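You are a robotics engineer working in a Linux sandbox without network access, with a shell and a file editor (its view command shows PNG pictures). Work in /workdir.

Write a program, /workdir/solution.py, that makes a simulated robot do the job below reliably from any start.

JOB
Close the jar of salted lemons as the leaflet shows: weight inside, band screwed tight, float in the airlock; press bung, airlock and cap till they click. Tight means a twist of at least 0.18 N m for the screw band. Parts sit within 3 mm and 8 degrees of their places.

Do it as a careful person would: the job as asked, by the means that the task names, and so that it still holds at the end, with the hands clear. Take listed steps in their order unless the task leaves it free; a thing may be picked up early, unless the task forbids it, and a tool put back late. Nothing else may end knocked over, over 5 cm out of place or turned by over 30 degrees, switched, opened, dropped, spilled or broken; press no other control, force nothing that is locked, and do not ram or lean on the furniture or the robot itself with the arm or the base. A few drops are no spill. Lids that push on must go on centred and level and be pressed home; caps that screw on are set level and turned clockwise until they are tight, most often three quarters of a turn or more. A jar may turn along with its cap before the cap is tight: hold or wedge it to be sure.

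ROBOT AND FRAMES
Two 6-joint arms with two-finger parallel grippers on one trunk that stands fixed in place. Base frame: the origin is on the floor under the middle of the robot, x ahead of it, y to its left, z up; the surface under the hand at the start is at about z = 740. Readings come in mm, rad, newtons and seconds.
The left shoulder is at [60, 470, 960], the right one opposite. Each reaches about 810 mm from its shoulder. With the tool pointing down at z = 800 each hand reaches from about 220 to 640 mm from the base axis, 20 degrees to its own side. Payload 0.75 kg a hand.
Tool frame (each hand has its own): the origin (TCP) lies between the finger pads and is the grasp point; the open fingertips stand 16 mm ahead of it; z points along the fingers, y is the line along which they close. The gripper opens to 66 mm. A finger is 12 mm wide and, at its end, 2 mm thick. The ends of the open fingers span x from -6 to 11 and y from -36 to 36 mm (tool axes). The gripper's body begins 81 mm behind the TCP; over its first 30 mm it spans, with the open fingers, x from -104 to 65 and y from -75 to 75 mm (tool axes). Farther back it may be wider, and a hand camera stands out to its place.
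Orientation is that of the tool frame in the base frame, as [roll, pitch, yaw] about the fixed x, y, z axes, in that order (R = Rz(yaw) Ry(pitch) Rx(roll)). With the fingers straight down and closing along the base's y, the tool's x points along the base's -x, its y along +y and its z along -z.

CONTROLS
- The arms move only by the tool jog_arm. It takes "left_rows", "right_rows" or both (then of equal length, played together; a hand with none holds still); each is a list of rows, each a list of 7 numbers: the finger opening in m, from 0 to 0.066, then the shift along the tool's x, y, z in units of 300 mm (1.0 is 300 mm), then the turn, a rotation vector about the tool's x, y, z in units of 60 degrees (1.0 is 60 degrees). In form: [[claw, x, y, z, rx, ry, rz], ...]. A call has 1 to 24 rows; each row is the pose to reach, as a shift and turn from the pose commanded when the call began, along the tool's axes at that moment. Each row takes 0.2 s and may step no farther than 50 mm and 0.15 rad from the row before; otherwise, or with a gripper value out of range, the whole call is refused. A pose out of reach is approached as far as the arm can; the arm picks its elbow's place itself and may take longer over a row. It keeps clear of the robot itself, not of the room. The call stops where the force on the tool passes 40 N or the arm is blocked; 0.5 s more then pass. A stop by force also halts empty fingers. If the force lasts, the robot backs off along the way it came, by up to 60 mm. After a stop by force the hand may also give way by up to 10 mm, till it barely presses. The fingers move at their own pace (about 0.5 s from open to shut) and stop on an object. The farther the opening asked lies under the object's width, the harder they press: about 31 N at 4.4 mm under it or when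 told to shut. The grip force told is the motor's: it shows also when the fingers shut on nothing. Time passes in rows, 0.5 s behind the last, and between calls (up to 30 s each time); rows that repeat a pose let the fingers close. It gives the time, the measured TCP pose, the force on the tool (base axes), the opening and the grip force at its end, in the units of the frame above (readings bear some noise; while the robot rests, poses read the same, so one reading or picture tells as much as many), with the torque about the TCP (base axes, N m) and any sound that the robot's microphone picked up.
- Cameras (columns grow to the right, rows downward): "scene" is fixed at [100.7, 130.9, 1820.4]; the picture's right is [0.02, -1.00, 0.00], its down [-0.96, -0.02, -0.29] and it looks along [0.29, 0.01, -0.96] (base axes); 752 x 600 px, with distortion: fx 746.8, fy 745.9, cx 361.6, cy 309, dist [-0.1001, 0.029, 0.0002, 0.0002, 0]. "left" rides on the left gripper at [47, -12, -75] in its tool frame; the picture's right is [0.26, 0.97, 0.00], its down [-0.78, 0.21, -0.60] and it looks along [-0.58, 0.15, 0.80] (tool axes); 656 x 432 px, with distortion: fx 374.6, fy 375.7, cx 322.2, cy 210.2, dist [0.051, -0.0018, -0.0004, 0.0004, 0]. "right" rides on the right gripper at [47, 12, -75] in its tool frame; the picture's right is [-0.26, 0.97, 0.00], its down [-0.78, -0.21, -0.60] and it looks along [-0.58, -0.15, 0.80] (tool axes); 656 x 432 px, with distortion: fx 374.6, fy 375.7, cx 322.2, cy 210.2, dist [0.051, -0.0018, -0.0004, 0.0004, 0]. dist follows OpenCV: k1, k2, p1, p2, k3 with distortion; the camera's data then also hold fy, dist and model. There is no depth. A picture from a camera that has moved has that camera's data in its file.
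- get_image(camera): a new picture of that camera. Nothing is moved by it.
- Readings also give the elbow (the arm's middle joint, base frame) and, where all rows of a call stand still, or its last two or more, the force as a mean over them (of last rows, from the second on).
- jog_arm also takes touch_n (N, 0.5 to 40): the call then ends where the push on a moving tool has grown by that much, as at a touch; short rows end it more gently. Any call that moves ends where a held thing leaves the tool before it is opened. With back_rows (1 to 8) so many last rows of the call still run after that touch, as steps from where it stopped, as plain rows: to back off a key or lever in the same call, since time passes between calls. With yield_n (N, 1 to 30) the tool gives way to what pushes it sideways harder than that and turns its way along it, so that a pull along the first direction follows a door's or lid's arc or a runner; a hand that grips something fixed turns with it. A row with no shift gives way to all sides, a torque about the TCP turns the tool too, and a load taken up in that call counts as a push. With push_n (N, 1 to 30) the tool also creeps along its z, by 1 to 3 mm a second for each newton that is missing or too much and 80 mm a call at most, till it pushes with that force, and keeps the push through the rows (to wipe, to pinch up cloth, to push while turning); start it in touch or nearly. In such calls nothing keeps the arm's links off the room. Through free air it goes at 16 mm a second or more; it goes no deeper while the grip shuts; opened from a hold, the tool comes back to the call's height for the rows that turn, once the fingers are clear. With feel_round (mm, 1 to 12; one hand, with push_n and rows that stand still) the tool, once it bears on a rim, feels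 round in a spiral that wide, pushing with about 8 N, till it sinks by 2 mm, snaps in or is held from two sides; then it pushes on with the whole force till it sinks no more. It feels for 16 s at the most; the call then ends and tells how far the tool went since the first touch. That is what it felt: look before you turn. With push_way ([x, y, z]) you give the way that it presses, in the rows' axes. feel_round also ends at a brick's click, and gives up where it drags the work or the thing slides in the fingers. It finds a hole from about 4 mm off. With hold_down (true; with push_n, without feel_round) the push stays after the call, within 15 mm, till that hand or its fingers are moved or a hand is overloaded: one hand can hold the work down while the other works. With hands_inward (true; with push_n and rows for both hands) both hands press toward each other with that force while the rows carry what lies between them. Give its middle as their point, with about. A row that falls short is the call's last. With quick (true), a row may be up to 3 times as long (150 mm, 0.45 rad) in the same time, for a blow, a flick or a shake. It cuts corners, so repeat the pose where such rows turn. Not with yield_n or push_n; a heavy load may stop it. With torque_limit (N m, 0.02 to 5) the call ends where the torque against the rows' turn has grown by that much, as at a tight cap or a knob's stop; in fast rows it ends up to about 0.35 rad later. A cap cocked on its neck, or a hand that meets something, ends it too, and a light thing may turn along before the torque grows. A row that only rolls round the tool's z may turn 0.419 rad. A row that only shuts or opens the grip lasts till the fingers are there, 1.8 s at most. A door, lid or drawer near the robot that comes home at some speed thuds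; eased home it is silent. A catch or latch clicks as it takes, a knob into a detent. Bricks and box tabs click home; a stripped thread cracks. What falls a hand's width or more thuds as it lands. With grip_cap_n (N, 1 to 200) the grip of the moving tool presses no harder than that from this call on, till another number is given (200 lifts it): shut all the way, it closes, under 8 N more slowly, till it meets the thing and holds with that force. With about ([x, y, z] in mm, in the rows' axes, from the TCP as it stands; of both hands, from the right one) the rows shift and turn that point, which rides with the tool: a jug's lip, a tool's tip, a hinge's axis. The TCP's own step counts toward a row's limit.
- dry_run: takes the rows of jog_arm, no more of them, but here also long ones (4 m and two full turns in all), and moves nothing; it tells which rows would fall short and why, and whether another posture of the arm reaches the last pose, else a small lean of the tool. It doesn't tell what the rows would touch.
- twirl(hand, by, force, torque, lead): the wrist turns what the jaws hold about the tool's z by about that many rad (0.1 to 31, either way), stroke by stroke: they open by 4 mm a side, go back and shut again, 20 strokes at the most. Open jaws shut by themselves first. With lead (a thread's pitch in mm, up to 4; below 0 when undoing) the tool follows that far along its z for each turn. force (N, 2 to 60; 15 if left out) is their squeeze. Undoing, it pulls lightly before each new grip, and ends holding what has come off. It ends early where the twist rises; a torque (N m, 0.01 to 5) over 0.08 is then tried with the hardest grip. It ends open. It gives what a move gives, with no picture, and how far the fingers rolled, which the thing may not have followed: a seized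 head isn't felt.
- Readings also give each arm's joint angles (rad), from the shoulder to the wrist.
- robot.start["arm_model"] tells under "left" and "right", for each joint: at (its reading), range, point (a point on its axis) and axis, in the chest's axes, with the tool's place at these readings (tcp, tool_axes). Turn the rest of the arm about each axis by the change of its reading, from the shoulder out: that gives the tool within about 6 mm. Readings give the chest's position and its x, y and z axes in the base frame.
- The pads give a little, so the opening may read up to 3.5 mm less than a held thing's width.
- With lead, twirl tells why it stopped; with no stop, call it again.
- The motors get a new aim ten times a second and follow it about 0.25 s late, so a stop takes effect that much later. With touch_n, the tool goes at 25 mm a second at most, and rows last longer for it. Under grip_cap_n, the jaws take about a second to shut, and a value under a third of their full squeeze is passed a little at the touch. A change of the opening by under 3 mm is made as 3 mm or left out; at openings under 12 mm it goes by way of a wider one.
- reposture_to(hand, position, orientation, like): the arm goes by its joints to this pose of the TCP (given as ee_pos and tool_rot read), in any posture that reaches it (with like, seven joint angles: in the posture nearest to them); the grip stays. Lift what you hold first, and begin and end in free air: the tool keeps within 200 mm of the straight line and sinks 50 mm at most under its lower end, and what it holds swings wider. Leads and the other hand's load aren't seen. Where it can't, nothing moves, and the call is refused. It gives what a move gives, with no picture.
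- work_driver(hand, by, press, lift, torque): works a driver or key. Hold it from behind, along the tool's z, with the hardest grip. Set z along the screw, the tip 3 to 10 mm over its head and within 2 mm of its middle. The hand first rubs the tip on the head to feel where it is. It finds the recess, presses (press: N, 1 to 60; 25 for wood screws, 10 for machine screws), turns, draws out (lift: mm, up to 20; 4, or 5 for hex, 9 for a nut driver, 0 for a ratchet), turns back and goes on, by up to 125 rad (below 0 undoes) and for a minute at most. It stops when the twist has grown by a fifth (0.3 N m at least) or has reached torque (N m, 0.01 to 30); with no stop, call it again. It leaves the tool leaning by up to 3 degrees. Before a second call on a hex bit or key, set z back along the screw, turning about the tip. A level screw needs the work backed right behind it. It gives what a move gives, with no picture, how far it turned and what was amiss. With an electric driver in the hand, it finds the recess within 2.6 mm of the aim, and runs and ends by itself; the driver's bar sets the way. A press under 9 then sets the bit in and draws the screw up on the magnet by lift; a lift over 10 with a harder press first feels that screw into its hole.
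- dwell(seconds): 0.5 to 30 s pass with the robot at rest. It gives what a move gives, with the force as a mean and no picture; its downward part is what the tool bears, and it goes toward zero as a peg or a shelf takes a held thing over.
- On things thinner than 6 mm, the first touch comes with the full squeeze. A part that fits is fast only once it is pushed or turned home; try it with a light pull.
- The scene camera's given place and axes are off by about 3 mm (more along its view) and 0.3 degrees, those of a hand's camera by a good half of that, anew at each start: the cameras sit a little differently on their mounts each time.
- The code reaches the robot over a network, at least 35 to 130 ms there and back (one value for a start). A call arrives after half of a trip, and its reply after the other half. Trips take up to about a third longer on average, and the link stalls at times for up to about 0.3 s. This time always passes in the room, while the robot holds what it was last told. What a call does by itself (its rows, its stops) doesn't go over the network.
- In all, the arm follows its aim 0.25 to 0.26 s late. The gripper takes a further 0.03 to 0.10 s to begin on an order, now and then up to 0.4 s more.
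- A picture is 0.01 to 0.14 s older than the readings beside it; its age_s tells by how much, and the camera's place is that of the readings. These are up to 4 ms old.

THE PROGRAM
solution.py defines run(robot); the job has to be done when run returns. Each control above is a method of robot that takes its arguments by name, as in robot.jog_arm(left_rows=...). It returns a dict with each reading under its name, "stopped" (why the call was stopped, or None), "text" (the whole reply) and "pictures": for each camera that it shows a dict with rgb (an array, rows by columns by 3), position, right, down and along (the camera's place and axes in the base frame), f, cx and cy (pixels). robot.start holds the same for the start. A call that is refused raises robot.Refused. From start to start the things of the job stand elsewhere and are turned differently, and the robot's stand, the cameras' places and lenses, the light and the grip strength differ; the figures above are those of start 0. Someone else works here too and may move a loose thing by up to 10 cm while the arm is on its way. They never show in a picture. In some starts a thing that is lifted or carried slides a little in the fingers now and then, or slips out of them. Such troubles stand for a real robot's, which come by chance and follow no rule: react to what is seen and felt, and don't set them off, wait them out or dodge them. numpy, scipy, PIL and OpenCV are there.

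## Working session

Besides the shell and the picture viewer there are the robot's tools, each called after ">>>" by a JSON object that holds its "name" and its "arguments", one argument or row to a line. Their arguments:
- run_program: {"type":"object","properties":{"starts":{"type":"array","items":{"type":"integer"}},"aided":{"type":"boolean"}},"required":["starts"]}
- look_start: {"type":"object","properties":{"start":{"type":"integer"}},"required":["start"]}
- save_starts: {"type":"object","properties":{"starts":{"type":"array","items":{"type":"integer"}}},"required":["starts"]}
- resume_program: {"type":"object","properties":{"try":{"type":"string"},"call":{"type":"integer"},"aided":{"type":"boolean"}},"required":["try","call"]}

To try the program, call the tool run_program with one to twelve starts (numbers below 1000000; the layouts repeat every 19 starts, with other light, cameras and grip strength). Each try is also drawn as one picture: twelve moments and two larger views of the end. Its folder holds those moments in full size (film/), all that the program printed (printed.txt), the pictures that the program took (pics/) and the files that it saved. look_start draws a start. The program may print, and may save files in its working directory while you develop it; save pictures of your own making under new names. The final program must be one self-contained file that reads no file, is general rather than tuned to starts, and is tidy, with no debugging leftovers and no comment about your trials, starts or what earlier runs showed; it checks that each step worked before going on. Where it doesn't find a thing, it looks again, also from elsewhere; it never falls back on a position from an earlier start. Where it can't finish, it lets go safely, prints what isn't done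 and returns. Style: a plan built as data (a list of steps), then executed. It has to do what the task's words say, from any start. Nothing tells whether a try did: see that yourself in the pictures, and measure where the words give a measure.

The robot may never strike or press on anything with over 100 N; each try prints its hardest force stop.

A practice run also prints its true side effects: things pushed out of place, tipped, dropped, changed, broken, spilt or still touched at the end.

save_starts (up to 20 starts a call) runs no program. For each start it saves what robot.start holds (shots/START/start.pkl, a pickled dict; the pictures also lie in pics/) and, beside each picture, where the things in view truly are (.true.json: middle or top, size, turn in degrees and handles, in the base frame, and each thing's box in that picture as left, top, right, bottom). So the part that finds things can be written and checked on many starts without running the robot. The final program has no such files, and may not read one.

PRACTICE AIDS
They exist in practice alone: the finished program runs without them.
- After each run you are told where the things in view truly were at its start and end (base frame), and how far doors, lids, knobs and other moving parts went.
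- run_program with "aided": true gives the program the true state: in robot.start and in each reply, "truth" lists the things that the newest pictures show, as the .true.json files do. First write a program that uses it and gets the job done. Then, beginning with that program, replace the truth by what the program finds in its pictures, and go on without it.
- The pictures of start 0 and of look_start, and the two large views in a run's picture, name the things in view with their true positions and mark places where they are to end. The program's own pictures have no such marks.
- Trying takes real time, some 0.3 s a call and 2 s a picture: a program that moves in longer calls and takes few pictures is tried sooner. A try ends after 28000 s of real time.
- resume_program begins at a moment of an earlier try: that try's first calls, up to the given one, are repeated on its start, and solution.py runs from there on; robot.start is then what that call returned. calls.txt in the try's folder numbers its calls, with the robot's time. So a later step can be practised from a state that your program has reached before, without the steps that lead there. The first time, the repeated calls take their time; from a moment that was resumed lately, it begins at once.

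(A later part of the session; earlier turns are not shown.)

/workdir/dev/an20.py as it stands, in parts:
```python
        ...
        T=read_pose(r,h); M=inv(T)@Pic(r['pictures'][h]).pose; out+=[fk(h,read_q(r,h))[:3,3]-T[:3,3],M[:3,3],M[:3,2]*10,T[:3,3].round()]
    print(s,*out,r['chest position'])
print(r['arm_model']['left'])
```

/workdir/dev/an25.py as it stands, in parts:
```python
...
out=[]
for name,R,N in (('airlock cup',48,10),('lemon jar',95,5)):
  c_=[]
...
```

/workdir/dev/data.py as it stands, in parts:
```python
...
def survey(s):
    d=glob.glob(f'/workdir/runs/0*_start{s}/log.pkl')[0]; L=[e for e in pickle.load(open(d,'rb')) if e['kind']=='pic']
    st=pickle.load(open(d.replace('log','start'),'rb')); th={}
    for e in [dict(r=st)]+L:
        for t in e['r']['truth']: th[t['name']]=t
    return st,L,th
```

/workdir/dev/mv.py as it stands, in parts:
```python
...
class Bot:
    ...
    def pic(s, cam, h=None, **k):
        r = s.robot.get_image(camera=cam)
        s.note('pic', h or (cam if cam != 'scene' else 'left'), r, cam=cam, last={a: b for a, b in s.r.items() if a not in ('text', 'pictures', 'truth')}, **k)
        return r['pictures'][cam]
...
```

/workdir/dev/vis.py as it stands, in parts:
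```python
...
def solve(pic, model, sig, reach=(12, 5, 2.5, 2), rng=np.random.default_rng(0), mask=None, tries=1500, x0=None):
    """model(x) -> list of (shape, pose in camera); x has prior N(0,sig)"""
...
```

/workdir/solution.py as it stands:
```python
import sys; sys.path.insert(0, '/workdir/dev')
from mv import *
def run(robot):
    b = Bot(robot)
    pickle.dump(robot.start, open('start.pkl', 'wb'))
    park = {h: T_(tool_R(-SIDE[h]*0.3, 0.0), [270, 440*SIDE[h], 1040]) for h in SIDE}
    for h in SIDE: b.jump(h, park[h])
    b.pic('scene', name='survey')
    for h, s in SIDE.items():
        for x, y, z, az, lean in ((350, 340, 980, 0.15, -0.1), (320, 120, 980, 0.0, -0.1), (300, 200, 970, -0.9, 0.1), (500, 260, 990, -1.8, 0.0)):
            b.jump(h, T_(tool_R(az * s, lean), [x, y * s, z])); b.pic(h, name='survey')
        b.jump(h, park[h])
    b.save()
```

View /workdir/tmp/a.png

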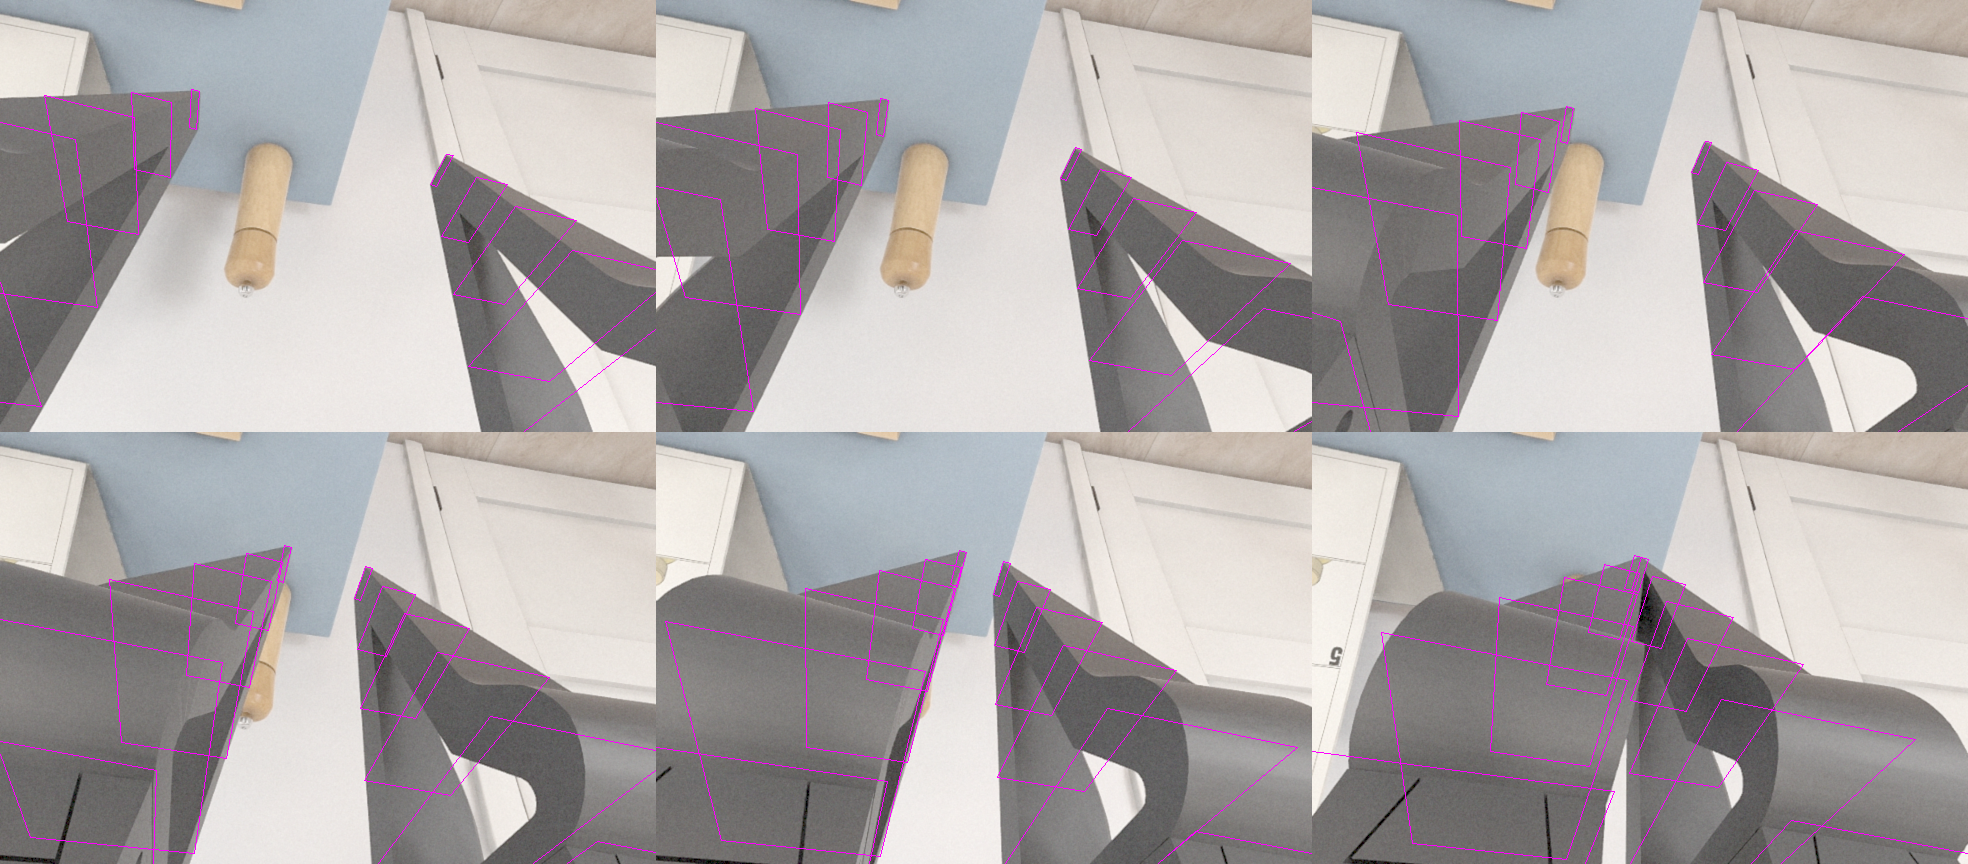

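```bash
mkdir -p /workdir/dev/src /workdir/dev/old; cd /workdir/dev; mv an[0-9]*.py old/; cd src
cat > 00_head.py <<'E'
"""Closes the jar of salted lemons: weight, lid, screw band, bung, airlock cup, float and cap.

The parts are found by colour and measured by fitting their outlines in the pictures. The same
measurements calibrate the arms. Lengths are in mm, angles in rad and forces in N.
"""
from collections import namedtuple

import cv2
import numpy as np
from scipy import ndimage
from scipy.spatial.transform import Rotation

TABLE = 740.0
UP = np.array([0.0, 0.0, 1.0])
SIDE = {"left": 1.0, "right": -1.0}


class Setback(Exception):
    """A step went wrong in a way that another attempt may put right."""


E
cat > 10_geom.py <<'E'
# ---------------------------------------------------------------- geometry

def turn(vector):
    return cv2.Rodrigues(np.asarray(vector, float))[0]


def turn_vector(matrix):
    return Rotation.from_matrix(matrix).as_rotvec()


def turn_y(angle):
    c, s = np.cos(angle), np.sin(angle)
    return np.array([[c, 0, s], [0, 1, 0], [-s, 0, c]])


def turn_z(angle):
    c, s = np.cos(angle), np.sin(angle)
    return np.array([[c, -s, 0], [s, c, 0], [0, 0, 1]])


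def frame(axes=np.eye(3), origin=(0, 0, 0)):
    result = np.eye(4)
    result[:3, :3], result[:3, 3] = axes, origin
    return result


def inverse(f):
    return frame(f[:3, :3].T, -f[:3, :3].T @ f[:3, 3])


def swing(vector, pivot, shift=0.0):
    """The motion that turns by a rotation vector about a pivot and then shifts."""
    axes = turn(vector)
    return frame(axes, pivot - axes @ pivot + shift)


def raised(f, height):
    return frame(origin=height * UP) @ f


def carry(f, points):
    return points @ f[:3, :3].T + f[:3, 3]


def carry_pose(f, pose):
    """A round part's pose is six numbers: its middle and its axis."""
    return np.r_[carry(f, pose[:3]), f[:3, :3] @ pose[3:]]


def unit(vector):
    return vector / (np.linalg.norm(vector, axis=-1, keepdims=True) + 1e-12)


def wrap(angle):
    return (angle + np.pi) % (2 * np.pi) - np.pi


def ramp(value):
    return np.clip(value, 0, 1)


def spread(position, tilt):
    """Covariance of a pose with these standard deviations."""
    return np.diag([position ** 2] * 3 + [tilt ** 2] * 3).astype(float)


def tool_axes(heading, lean):
    """Fingers down and leaning towards the heading; a positive lean has the camera underneath."""
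    return turn_z(heading) @ turn_y(np.pi - lean)


E
cat > 20_arm.py <<'E'
# ---------------------------------------------------------------- the arms

UPPER_ARM, ELBOW_BEND, FOREARM, HAND = np.hypot(60, 300), np.arctan2(60, 300), 300.0, 199.7
JOINT_LOW = np.array([-3.054, -1.815, 0.035, -3.054, -1.833, -3.054])
JOINT_HIGH = np.array([3.054, 1.222, 3.107, 3.054, 2.199, 3.054])
STIFFNESS = np.array([70.0, 265.0, 227.0, 58.0, 75.0, 20.0])  # N m per rad
FINGERTIP = np.array([3.0, 0.0, 16.0])
OPEN = 66.0


def shoulder(hand):
    return np.array([60.0, 470.0 * SIDE[hand], 960.0])


def chain(hand, q):
    """The tool frame, the joints' axes and a point on each axis."""
    sign = -SIDE[hand]
    base = turn_z(sign * q[0])
    root = shoulder(hand)
    elbow = root + base @ turn_y(q[1] + ELBOW_BEND)[:, 2] * UPPER_ARM
    fore = base @ turn_y(q[1] + q[2])
    wrist = elbow + fore[:, 2] * FOREARM
    rolled = fore @ turn_z(sign * q[3])
    tool = rolled @ turn_y(q[4]) @ turn_z(sign * q[5])
    axes = np.array([sign * UP, base[:, 1], base[:, 1], sign * fore[:, 2], rolled[:, 1], sign * tool[:, 2]])
    return frame(tool, wrist + tool[:, 2] * HAND), axes, np.array([root, root, elbow, wrist, wrist, wrist])


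def jacobian(hand, q):
    tool, axes, points = chain(hand, q)
    return np.vstack([np.cross(axes, tool[:3, 3] - points).T, axes.T])


def postures(hand, tool):
    """The joint angles, for both ways of bending the wrist, that put the tool there."""
    sign = -SIDE[hand]
    wrist = tool[:3, 3] - HAND * tool[:3, 2] - shoulder(hand)
    cosine = (wrist @ wrist - UPPER_ARM ** 2 - FOREARM ** 2) / (2 * UPPER_ARM * FOREARM)
    if abs(cosine) > 1:
        return []
    heading, bend = np.arctan2(wrist[1], wrist[0]), np.arccos(cosine)
    rise = (np.arctan2(np.hypot(wrist[0], wrist[1]), wrist[2])
            - np.arctan2(FOREARM * np.sin(bend), UPPER_ARM + FOREARM * cosine))
    m = (turn_z(heading) @ turn_y(rise + bend)).T @ tool[:3, :3]
    arm = [sign * heading, rise - ELBOW_BEND, bend + ELBOW_BEND]
    a, b, c = np.arctan2(m[1, 2], m[0, 2]), np.arccos(np.clip(m[2, 2], -1, 1)), np.arctan2(m[2, 1], -m[2, 0])
    return [np.array(arm + [sign * a, b, sign * c]),
            np.array(arm + [wrap(sign * a + np.pi), -b, wrap(sign * c + np.pi)])]


def read_joints(reply, hand):
    """The joint angles, refined by the finer reading of the tool's pose."""
    q = np.delete(reply[hand + "_joint angles"], 2)
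    tool = chain(hand, q)[0]
    axes = Rotation.from_euler("xyz", reply[hand + "_tool_rot"]).as_matrix()
    weight = 1 / np.array([0.2] * 3 + [0.0012] * 3)
    miss = np.r_[reply[hand + "_ee_pos"] - tool[:3, 3], turn_vector(axes @ tool[:3, :3].T)] * weight
    j = jacobian(hand, q) * weight[:, None]
    return q + np.linalg.solve(j.T @ j + np.eye(6) / 0.0006 ** 2, j.T @ miss)


def joint_lag(hand, q):
    """How far the commands lead the joints: the mean, from gravity, and the half-width, from friction."""
    tool, axes, points = chain(hand, q)
    masses = [(1, 0.8, (points[1] + points[2]) / 2), (2, 1.0, 0.55 * points[2] + 0.45 * points[3]),
              (5, 1.0, carry(tool, np.array([-15.0, 0.0, -120.0])))]
    load = [9.81e-3 * sum(kg * axes[j] @ np.cross(UP, at - points[j]) for last, kg, at in masses if last >= j)
            for j in (1, 2)]
    mean = np.array([0, -2.25 * load[0], -1.9 * load[1], 0, 0, 0])
    half = np.array([2.7, 5.6 + 0.95 * abs(load[0]), 8.0, 2.7, 2.7, 2.7])
    return mean / 1000, half / 1000


E
cat > 30_parts.py <<'E'
# ---------------------------------------------------------------- the parts

class Shape:
    """A round part, given in (radius, height) from its foot.

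    The profile is its cross-section. Rings, walls and dark lines show as edges in a picture, and
    the painted stretch of the surface has its colour.
    """

    def __init__(self, name, colour, profile, rings, walls, lines=(), painted=None, clear=False):
        self.name, self.colour, self.clear = name, colour, clear
        self.radius, self.height = np.max(profile, axis=0)
        middle = np.array([0, self.height / 2])
        self.profile = np.array(profile) - middle
        self.rings = [(*(ring - middle), ring in lines) for ring in [*rings, *lines]]
        self.walls = np.reshape(walls, (-1, 2, 2)) - middle
        self.size = np.hypot(self.radius, self.height / 2)
        section = np.zeros((int(self.height * 4) + 9, int(self.radius * 4) + 9), np.uint8)
        corners = [(r + 1 if r else -1, z + 1) for r, z in profile]
        cv2.fillPoly(section, [np.round(np.multiply(corners, 64)).astype(np.int32)], 1, shift=4)
        self.core = cv2.erode(section, np.ones((3, 3), np.uint8)).astype(bool)
        r, z = np.linspace(*(np.array(painted) - middle), 8).T
        angle = np.arange(96) * 2.4
        self.paint = np.c_[np.tile(r, 12) * np.cos(angle), np.tile(r, 12) * np.sin(angle), np.tile(z, 12)]

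    @staticmethod
    def facing(pose):
        """The part's frame, with its x axis towards the origin (the camera)."""
        side = unit(np.cross(pose[:3], pose[3:]) + 1e-9)
        return frame(np.c_[np.cross(side, pose[3:]), side, pose[3:]], pose[:3])

    def hides(self, pose, points):
        """Which points, in the camera's frame, lie behind the part."""
        rays, length = unit(points), np.linalg.norm(points, axis=1)
        nearest = rays @ pose[:3]
        hidden = (pose[:3] @ pose[:3] - nearest ** 2 < self.size ** 2) & (length > nearest - self.size)
        far = np.minimum(length - 0.8, nearest + self.size)[hidden, None]
        depth = far + np.minimum(nearest[hidden, None] - self.size - far, 0) * np.linspace(0, 1, 40) ** 1.5
        x, y, z = np.moveaxis(carry(inverse(self.facing(pose)), depth[..., None] * rays[hidden, None]), -1, 0)
        row = np.clip((z + self.height / 2 + 1) * 4 + 0.5, 0, self.core.shape[0] - 1).astype(int)
        column = np.clip((np.hypot(x, y) + 1) * 4 + 0.5, 0, self.core.shape[1] - 1).astype(int)
        hidden[hidden] = self.core[row, column].any(axis=1)
        return hidden

    def edges(self, pose, spacing):
        """Points, tangents and dark-line flags of the edges that face the camera."""
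        own = self.facing(pose)
        eye = inverse(own)[:3, 3]
        rows = []
        for r, z, dark in self.rings:
            a = np.linspace(0, 2 * np.pi, int(np.clip(2 * np.pi * r / spacing, 12, 120)), endpoint=False)
            rows.append(np.c_[r * np.cos(a), r * np.sin(a), z + 0 * a, -np.sin(a), np.cos(a), 0 * a, dark + 0 * a])
        for (r0, z0), (r1, z1) in self.walls:
            slope = (r1 - r0) / (z1 - z0)
            cosine = (r0 + slope * (eye[2] - z0)) / max(eye[0], 1e-6)
            if abs(cosine) < 1:
                count = int(np.clip((z1 - z0) * unit(eye)[0] / spacing, 1, 40))
                z = z0 + (z1 - z0) * (np.arange(count) + 0.5) / count
                r = r0 + slope * (z - z0)
                for sine in np.sqrt(1 - cosine ** 2) * np.array([1, -1]):
                    along = np.tile([slope * cosine, slope * sine, 1, 0], (count, 1))
                    rows.append(np.c_[r * cosine, r * sine, z, along])
        rows = np.vstack(rows)
        points = carry(own, rows[:, :3])
        shown = ~self.hides(pose, points)
        return points[shown], rows[shown, 3:6] @ own[:3, :3].T, rows[shown, 6] > 0

    def standing(self, x, y):
        return np.array([x, y, TABLE + self.height / 2, 0, 0, 1])

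    def lying(self, x, y, heading):
        return np.array([x, y, TABLE + self.radius, np.cos(heading), np.sin(heading), 0])

    def point(self, pose, height):
        """The point on the axis at this height over the foot."""
        return pose[:3] + pose[3:] * (height - self.height / 2)


JAR = Shape("jar", "yellow",
            [(0, 0), (46.8, 0), (46.8, 13.5), (45, 14.5), (44, 14.5), (40, 60), (0, 60), (0, 134), (0, 0)],
            rings=[(46.8, 0), (46.8, 13.5), (45, 14.5), (22.1, 111.6), (22.1, 133.8), (25.7, 133.8)],
            walls=[[(46.8, 0), (46.8, 13.5)]], painted=[(30, 40), (15, 105)], clear=True)
WEIGHT = Shape("weight", "brown",
               [(0, 0), (19, 0), (20, 1), (20, 7), (8.1, 9), (6.9, 19.6), (5.9, 20.6), (0, 20.6)],
               rings=[(20, 7), (6.9, 19.6), (5.9, 20.6), (8.1, 9)], walls=[[(20, 1), (20, 7)]],
               painted=[(18, 7), (2, 11)])
LID = Shape("lid", "white",
            [(7.2, 0), (21, 0), (21, 5.6), (25.75, 5.6), (25.75, 7.8), (12.5, 8), (12.5, 19.2), (7.2, 19.2)],
            rings=[(25.75, 5.6), (25.75, 7.8), (12.5, 19.1), (7.2, 18.2)], walls=[[(12.5, 8), (12.5, 19)]],
            painted=[(19, 8), (11, 18)])
BAND = Shape("band", "gold",
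             [(26.5, 0), (29.25, 0), (29.25, 15.7), (27.8, 17.5), (19.5, 17.5), (19.5, 16.5), (26.5, 16.5)],
             rings=[(29.25, 0), (29.2, 15.7), (27.8, 17.5), (19.5, 17.5)], walls=[[(29.25, 0), (29.25, 15.7)]],
             painted=[(28, 6), (22, 17)])
BUNG = Shape("bung", "red",
             [(4.1, 0), (6.5, 0), (7.1, 3), (7.1, 8.6), (11.5, 8.6), (11.5, 19.5), (4.1, 19.5)],
             rings=[(6.5, 0), (11.5, 8.6), (11.46, 19.5), (4.1, 18.5)],
             walls=[[(11.46, 8.6), (11.46, 19.5)], [(7.1, 3), (7.1, 8.6)]], painted=[(10, 10), (8, 19)])
CUP = Shape("airlock cup", "white",
            [(0, 0), (2.5, 0), (3.9, 3), (3.9, 15.3), (15, 15.3), (15, 61.8), (0, 61.8)],
            rings=[(2.5, 0), (15, 15.3), (15, 61.8)], lines=[(15, 39)],
            walls=[[(15, 15.3), (15, 61.8)], [(3.9, 3), (3.9, 15.3)]], painted=[(11, 20), (11, 58)], clear=True)
FLOAT = Shape("float", "orange", [(0, 0), (8.93, 0), (8.93, 30.9), (8, 32), (0, 32)],
              rings=[(8.93, 0), (8.93, 30.9)], walls=[[(8.93, 0), (8.93, 30.9)]], painted=[(7, 3), (6, 30)])
CAP = Shape("cap", "green", [(0, 0), (19.35, 0), (19.35, 12), (18.3, 13), (0, 13)],
            rings=[(19.35, 0), (19.3, 12.2)], walls=[[(19.35, 0), (19.35, 12)]], painted=[(18, 4), (4, 13)])
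SHAPES = [JAR, WEIGHT, LID, BAND, BUNG, CUP, FLOAT, CAP]

# Hue and its spread in degrees, then the least and the most saturation.
COLOURS = {"red": (5, 9, 0.5, 2), "orange": (27, 8, 0.62, 2), "brown": (12, 15, 0.22, 0.68),
           "gold": (45, 11, 0.25, 2), "yellow": (52, 11, 0.35, 2), "green": (130, 28, 0.2, 2),
           "wood": (32, 9, 0.25, 0.7), "blue": (210, 25, 0.13, 2)}


E
cat > 40_vision.py <<'E'
# ---------------------------------------------------------------- pictures

Sighting = namedtuple("Sighting", "pose covariance quality shown")  # in the camera's frame


def camera_frame(data):
    u, _, v = np.linalg.svd(np.c_[data["right"], data["down"], data["along"]])
    return frame(u @ v, data["position"])


def finger_solids(opening):
    """Each finger as two convex solids: rows (a, b, c, d) with a x + b y + c z <= d in the tool frame."""
    half, solids = opening / 2, []
    for side in (1, -1):
        blade = [(0, 0, 1, 16.5), (0, 0, -1, 60), (1, 0, 0.19, 11.6), (-1, 0, 0.34, 8.0),
                 (0, side, 0.46, half + 9.9), (0, -side, -0.09, -half - 0.9)]
        root = [(0, 0, 1, -52), (0, 0, -1, 70), (1, 0, 0, 32), (-1, 0, 0, 30),
                (0, side, 0, half + 42), (0, -side, 0, -half - 4.5)]
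        solids += [np.array(blade), np.array(root)]
    return solids


class Picture:
    """One picture with its lens. Points and poses are in the camera's frame."""

    def __init__(self, data, mount=None, opening=None):
        self.rgb, self.mount, self.opening = data["rgb"], mount, opening
        self.size = np.array(self.rgb.shape[1::-1])
        self.focal = np.array([data["f"], data.get("fy", data["f"])])
        self.centre = np.array([data["cx"], data["cy"]])
        self.lens = data.get("dist", np.zeros(5))
        self.log = cv2.GaussianBlur(np.log(self.rgb.astype(np.float32) + 25), (0, 0), 0.7)
        gx, gy = cv2.Sobel(self.log, -1, 1, 0) / 4, cv2.Sobel(self.log, -1, 0, 1) / 4
        steep = np.sqrt((gx * gx + gy * gy).sum(2))
        # Edge directions as doubled angles, so that dark-to-light and light-to-dark count alike.
        self.grain = np.dstack([(gx * gx - gy * gy).sum(2), 2 * (gx * gy).sum(2)])
        self.grain /= (steep * (steep + 0.12) + 1e-6)[..., None]
        self.hsv = cv2.cvtColor(cv2.GaussianBlur(self.rgb.astype(np.float32), (0, 0), 0.8), cv2.COLOR_RGB2HSV)
        self.maps = {}

    def colour(self, name):
        """How much each pixel has this colour, from 0 to 1."""
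        if name not in self.maps:
            hue, saturation, value = cv2.split(self.hsv)
            if name == "white":
                match = ramp(1.2 - saturation / 0.3) * ramp(value / np.median(value) * 3 - 1.8)
            else:
                middle, width, least, most = COLOURS[name]
                match = (ramp(2 - 1.5 * np.abs((hue - middle + 180) % 360 - 180) / width) * ramp(value / 12 - 1)
                         * ramp((saturation - least) * 10 + 0.5) * ramp((most - saturation) * 10 + 0.5))
            self.maps[name] = match.astype(np.float32)
        return self.maps[name]

    def project(self, points):
        x, y = np.moveaxis(np.clip(points[..., :2] / np.maximum(points[..., 2:], 1), -1.3, 1.3), -1, 0)
        k1, k2, p1, p2 = self.lens[:4]
        r2 = x * x + y * y
        gain = 1 + k1 * r2 + k2 * r2 * r2
        return np.stack([x * gain + 2 * p1 * x * y + p2 * (r2 + 2 * x * x),
                         y * gain + 2 * p2 * x * y + p1 * (r2 + 2 * y * y)], -1) * self.focal + self.centre

    def shows(self, points, others=()):
        """Which points are in view and behind neither a finger nor one of the other parts."""
        pixels = self.project(points)
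        shown = (points[:, 2] > 20) & (pixels > 3).all(1) & (pixels < self.size - 4).all(1)
        if self.opening is not None:
            eye, rays = self.mount[:3, 3], points @ self.mount[:3, :3].T
            for solid in finger_solids(self.opening):
                rate = rays @ solid[:, :3].T + 1e-9
                cut = (solid[:, 3] - solid[:, :3] @ eye) / rate
                shown &= np.where(rate < 0, cut, 0).max(1) >= np.where(rate > 0, cut, 1).min(1)
        for shape, pose in others:
            if not shape.clear:
                shown[shown] = ~shape.hides(pose, points[shown])
        return shown

    @staticmethod
    def sample(image, pixels):
        pixels = np.atleast_3d(pixels.T).T.astype(np.float32) if pixels.ndim == 2 else pixels.astype(np.float32)
        return cv2.remap(image, pixels, None, cv2.INTER_LINEAR, borderMode=cv2.BORDER_REPLICATE)

    def outline(self, shape, pose, others=()):
        """The visible edge points of a part, their pixels, normals and flags, and their share of all."""
        points, tangents, dark = shape.edges(pose, 3.5 * np.linalg.norm(pose[:3]) / self.focal[0])
        shown = self.shows(points, others)
        points, pixels = points[shown], self.project(points[shown])
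        along = unit(self.project(points + 0.2 * tangents[shown]) - pixels)
        return points, pixels, along[:, ::-1] * [1, -1], dark[shown], shown.mean()

    def agreement(self, pixels, normals, reach):
        """How well the picture's edges follow an outline, for each shift of up to reach pixels."""
        cells = np.round(pixels).astype(int)
        low, high = cells.min(0), cells.max(0) + 1
        stencil = np.zeros((*(high - low)[::-1], 2), np.float32)
        doubled = np.c_[normals[:, 0] ** 2 - normals[:, 1] ** 2, 2 * normals[:, 0] * normals[:, 1]]
        np.add.at(stencil, tuple((cells - low).T[::-1]), doubled)
        x, y = np.meshgrid(np.arange(low[0] - reach, high[0] + reach), np.arange(low[1] - reach, high[1] + reach))
        window = cv2.remap(self.grain, x.astype(np.float32), y.astype(np.float32), cv2.INTER_NEAREST)
        return cv2.matchTemplate(window, stencil, cv2.TM_CCORR) / len(pixels)

    def align(self, shape, guesses, reach, others=()):
        """Shifts each guess by up to reach mm across the view to its best fit; best first."""
        results = []
        for pose in guesses:
            _, pixels, normals, _, share = self.outline(shape, pose, others)
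            if len(pixels) < 12:
                continue
            scale = self.focal[0] / pose[2]
            span = int(np.clip(reach * scale, 2, 70))
            score = cv2.GaussianBlur(self.agreement(pixels, normals, span), (0, 0), 1.0) * share ** 0.25
            row, column = np.unravel_index(score.argmax(), score.shape)
            results.append((score.max(), pose + np.r_[column - span, row - span, 0, 0, 0, 0] / scale))
        return [pose for _, pose in sorted(results, key=lambda result: -result[0])]

    def edge_peaks(self, pixels, normals, dark, reach):
        """Offsets and strengths of the edges (or dark lines) that cross each normal."""
        offsets = np.arange(-reach - 2.5, reach + 2.6, 0.5)
        lines = pixels[:, None] + offsets[:, None] * normals[:, None]
        aside = normals[:, None, ::-1] * [1.5, -1.5]
        level = sum(self.sample(self.log, lines + k * aside) for k in (-1, 0, 1)) / 3
        edge = np.linalg.norm(level[:, 7:-3] - level[:, 3:-7], axis=2)
        trough = np.maximum((level[:, 10:] + level[:, :-10]) / 2 - level[:, 5:-5], 0).sum(2)
        strength = np.where(dark[:, None], trough, edge)
        before, here, after = strength[:, :-2], strength[:, 1:-1], strength[:, 2:]
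        peak = (here >= before) & (here > after)
        between = 0.25 * (before - after) / np.minimum(before - 2 * here + after, -1e-6)
        return offsets[6:-6] + peak * between, peak * here / (here + 0.12)

    def fit(self, shape, guess, covariance, others=(), expected=None):
        """Fits a part's outline to the edges near a guess; None if too little of it shows."""
        pose, prior = guess, np.linalg.inv(covariance)
        expected = guess if expected is None else expected
        for reach, widths in ((5, (3, 2, 1.5)), (3, (1.5, 1, 1)), (2.5, (1, 0.7, 0.7))):
            points, pixels, normals, dark, share = self.outline(shape, pose, others)
            if len(points) < 12:
                return None
            slope = np.stack([((self.project(points + 0.01 * e) - pixels) * normals).sum(1) * 100
                              for e in np.eye(3)], 1)
            j = np.c_[slope, np.cross(np.cross(points - pose[:3], slope), pose[3:])]
            offsets, strengths = self.edge_peaks(pixels, normals, dark, reach)
            step, each = np.zeros(6), np.arange(len(points))
            for width in widths:
                pull = strengths ** 2 / (1 + ((offsets - (j @ step)[:, None]) / width) ** 2) ** 2
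                best = pull.argmax(1)
                weight = 2 * pull[each, best]
                information = j.T @ (j * weight[:, None]) + prior
                step = np.linalg.solve(information, j.T @ (weight * offsets[each, best]) + prior @ (expected - pose))
            pose = np.r_[pose[:3] + step[:3], unit(pose[3:] + step[3:])]
        paint = carry(shape.facing(pose), shape.paint)
        paint = paint[self.shows(paint, others)]
        if len(paint) < 8:
            return None
        tint = self.sample(self.colour(shape.colour), self.project(paint)).mean()
        grain = self.sample(self.grain, pixels + normals * (j @ step)[:, None])[0]
        match = grain[:, 0] * (normals[:, 0] ** 2 - normals[:, 1] ** 2) + grain[:, 1] * 2 * normals.prod(1)
        match = np.where(dark, pull.max(1), match).mean()
        pixel = np.linalg.norm(pose[:3]) / self.focal[0]
        blur = spread(0.25 * pixel, 0.4 * pixel / shape.size)
        blur[:3, :3] += np.outer(pose[:3], pose[:3]) * (0.3 * pixel / shape.size) ** 2
        return Sighting(pose, np.linalg.inv(information) + blur, match * ramp(tint / 0.6), share)

    def track(self, shape, expected, covariance, others=()):
        """Measures a part close to where it is expected."""
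        ray = unit(expected[:3])
        across = np.eye(3) - np.outer(ray, ray)
        reach = 3 * np.sqrt(np.linalg.eigvalsh(across @ covariance[:3, :3] @ across)[-1])
        depth = np.sqrt(ray @ covariance[:3, :3] @ ray)
        steps = (0, -1.2, 1.2) if depth * shape.size * self.focal[0] > 2 * expected[2] ** 2 else (0,)
        guesses = self.align(shape, [expected + np.r_[ray, 0, 0, 0] * depth * k for k in steps], reach, others)
        return self.fit(shape, guesses[0], covariance, others, expected) if guesses else None

    def search(self, shape, camera, slack, lying, others=()):
        """Sightings of a part anywhere on the table; slack is the camera's doubt, in rad."""
        x, y = np.meshgrid(np.arange(150, 800, 2.5), np.arange(-600, 600, 2.5), indexing="ij")
        z = TABLE + (shape.radius if lying else 0.6 * shape.height)
        to_camera = inverse(camera)
        points = carry(to_camera, np.dstack([x, y, z + 0 * x]))
        flat = self.sample(self.colour(shape.colour), self.project(points))
        flat *= self.shows(points.reshape(-1, 3)).reshape(x.shape)
        width = shape.radius / 2.5
        blobs = cv2.GaussianBlur(flat, (0, 0), 0.7 * width) - cv2.GaussianBlur(flat, (0, 0), 1.8 * width)
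        peaks = np.argwhere((blobs > 0.05) & (blobs == ndimage.maximum_filter(blobs, int(2 * width))))
        sightings = []
        for i, k in sorted(peaks, key=lambda peak: -blobs[tuple(peak)])[:5]:
            if lying:
                poses = [shape.lying(x[i, k], y[i, k], a) for a in np.arange(24) * np.pi / 12]
            else:
                poses = [shape.standing(x[i, k], y[i, k])]
            poses = [carry_pose(to_camera, pose) for pose in poses]
            if slack > 0.02 and not lying:
                poses = [poses[0] * np.repeat([1 + slack * n, 1], 3) for n in (-1, 0, 1)]
            for guess in self.align(shape, poses, 0.5 * shape.size + 4, others)[:2 if lying else 1]:
                covariance = spread(4, 0.12 if lying else slack + 0.01)
                covariance[:3, :3] += np.outer(guess[:3], guess[:3]) * slack ** 2
                sightings.append(self.fit(shape, guess, covariance, others))
        return sorted(filter(None, sightings), key=lambda sighting: -sighting.quality)


E
cat > ../build.py <<'E'
import glob,sys
src=''.join(open(f).read() for f in sorted(glob.glob('/workdir/dev/src/[0-9]*.py'))).rstrip()+'\n'
open('/workdir/dev/sol.py','w').write(src)
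if 'final' in sys.argv: open('/workdir/solution.py','w').write(src)
E
cd /workdir; python dev/build.py
cat > dev/t_search.py <<'E'
import sys; sys.path.insert(0,'/workdir/dev')
import os; os.environ['OMP_NUM_THREADS']='1'; os.environ['OPENBLAS_NUM_THREADS']='1'
from sol import *; from data import survey; import time
cv2.setNumThreads(1)
NAMES={JAR:'lemon jar',WEIGHT:'brown weight',LID:'white jar lid',FLOAT:'orange float',BAND:'screw band',BUNG:'red bung',CUP:'airlock cup',CAP:'green airlock cap'}
for s in range(19,38):
    st,L,th=survey(s); d=L[0]['r']['pictures']['scene']; pic=Picture(d); C=camera_frame(d); o=[]; t0=time.time()
    for sh in SHAPES:
        S=pic.search(sh,C,.005,sh is CUP); t=np.array(th[NAMES[sh]]['centre']) if NAMES[sh] in th else np.zeros(3)
        e=[np.linalg.norm((carry(C,a.pose[:3])-t)[:2]) for a in S]
        good=max([a.quality for a,b in zip(S,e) if b<12],default=0); bad=max([a.quality for a,b in zip(S,e) if b>=12],default=0)
        o.append('%s %2d/%2d%s'%(sh.name[-4:],good*100,bad*100,'!' if bad>=good else ' '))
    print(s,' '.join(o),'%.1fs'%(time.time()-t0))
E
python dev/t_search.py
```

```text
19 jar 59/11  ight 35/14  lid  0/21! band  0/63! bung 72/ 8   cup  0/24! loat 16/ 5  cap 59/39  0.6s
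20 jar 56/ 4  ight 46/14  lid  0/22! band 75/62  bung 77/ 8   cup 55/33  loat 70/ 9  cap 65/54  0.6s
21 jar  0/36! ight 47/ 6  lid 65/39  band  0/19! bung  0/20!  cup  0/47! loat  0/65! cap 71/22  0.6s
22 jar  0/24! ight 58/19  lid  0/19! band  0/22! bung 69/ 8   cup  0/29! loat 70/69  cap 69/27  0.6s
23 jar 54/ 9  ight 53/12  lid 71/18  band  0/60! bung 66/ 9   cup 43/21  loat 65/ 7  cap 52/63! 0.6s
24 jar 48/10  ight 52/17  lid  0/26! band  0/63! bung 70/ 4   cup 33/29  loat 64/ 2  cap 53/41  0.6s
25 jar 46/12  ight 52/10  lid 79/25  band 78/57  bung  0/68!  cup 46/39  loat 70/ 6  cap 54/60! 0.6s
26 jar  0/48! ight  0/47! lid  0/69! band  0/72! bung 67/ 2   cup  0/26! loat 62/61  cap  0/18! 0.6s
27 jar 46/10  ight 52/12  lid  0/30! band  0/62! bung 72/ 8   cup 41/26  loat  0/ 6! cap 55/49  0.5s
28 jar 57/11  ight 47/12  lid  0/34! band  0/63! bung 73/ 7   cup 41/31  loat 31/ 3  cap 60/53  0.6s
29 jar 46/12  ight 36/16  lid 68/18  band 74/63  bung 71/ 4   cup  0/34! loat 48/ 2  cap 57/42  0.6s
30 jar  0/ 5! ight 19/20! lid  0/21! band  7/ 8! bung  0/ 8!  cup 47/47! loat 43/ 1  cap  0/16! 0.6s
31 jar 45/ 6  ight 50/18  lid  0/24! band  0/53! bung 65/14   cup  0/40! loat 66/11  cap 72/54  0.6s
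32 jar 54/12  ight 52/16  lid 68/29  band  0/62! bung 71/ 4   cup 37/31  loat 64/ 3  cap 60/38  0.5s
33 jar 46/11  ight  0/39! lid  0/65! band  0/59! bung  0/70!  cup  0/40! loat  0/17! cap  0/63! 0.6s
34 jar 44/ 4  ight 47/18  lid 70/23  band 67/34  bung  0/ 8!  cup 35/30  loat 65/ 0  cap 60/28  0.5s
35 jar  0/43! ight 50/21  lid 64/19  band 66/24  bung 66/11   cup 40/39  loat 61/62! cap 62/17  0.6s
36 jar 42/ 7  ight 35/19  lid 72/19  band  0/60! bung 74/11   cup 27/28! loat 67/ 5  cap 68/50  0.6s
37 jar 51/14  ight 56/30  lid  0/18! band  0/62! bung 75/ 8   cup 49/35  loat  3/11! cap 66/64  0.6s
```

```bash
cd /workdir; cat > dev/dv.py <<'E'
import sys; sys.path.insert(0,'/workdir/dev')
import os; os.environ['OMP_NUM_THREADS']='1'; os.environ['OPENBLAS_NUM_THREADS']='1'
from sol import *; from data import survey; import time, pickle
cv2.setNumThreads(1); np.set_printoptions(precision=2,suppress=True,linewidth=200)
NAMES={JAR:'lemon jar',WEIGHT:'brown weight',LID:'white jar lid',FLOAT:'orange float',BAND:'screw band',BUNG:'red bung',CUP:'airlock cup',CAP:'green airlock cap'}
def draw(pic,items,scale=1,im=None,col=(255,0,255)):
    im=cv2.resize(pic.rgb,None,fx=scale,fy=scale,interpolation=cv2.INTER_CUBIC) if im is None else im
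    for sh,pose,*lab in items:
        px=pic.outline(sh,pose)[1]
        for u in px: cv2.circle(im,tuple(np.round(((u+.5)*scale-.5)*16).astype(int)),12,col,-1,cv2.LINE_AA,4)
        if lab and len(px): cv2.putText(im,lab[0],tuple((px.max(0)*scale).astype(int)),0,.45,(255,255,0),1,cv2.LINE_AA)
    return im
def sheet(ims,n,name='/workdir/tmp/a.png'):
    h=max(i.shape[0] for i in ims); w=max(i.shape[1] for i in ims)
    ims=[np.pad(i,((0,h-i.shape[0]),(0,w-i.shape[1]),(0,0))) for i in ims]
    while len(ims)%n: ims.append(ims[0]*0)
    cv2.imwrite(name,np.vstack([np.hstack(ims[i:i+n]) for i in range(0,len(ims),n)])[...,::-1])
E
cat > dev/t2.py <<'E'
from dv import *
ims=[]
for s in (19,21,26,30,33,37):
    st,L,th=survey(s); d=L[0]['r']['pictures']['scene']; pic=Picture(d); C=camera_frame(d); it=[]
    for sh in SHAPES:
        S=pic.search(sh,C,.005,sh is CUP); it+=[(sh,a.pose,'%s%d'%(sh.name[-4:],a.quality*100)) for a in S[:1]]
    im=draw(pic,it)
    for t in th.values(): cv2.circle(im,tuple(pic.project(carry(inverse(C),np.array(t['centre']))).astype(int)),3,(255,0,0),-1)
    ims.append(im[:520])
sheet(ims,3)
E
rm tmp/a.png; cd dev; python t2.py
```

```text
(no output)
```

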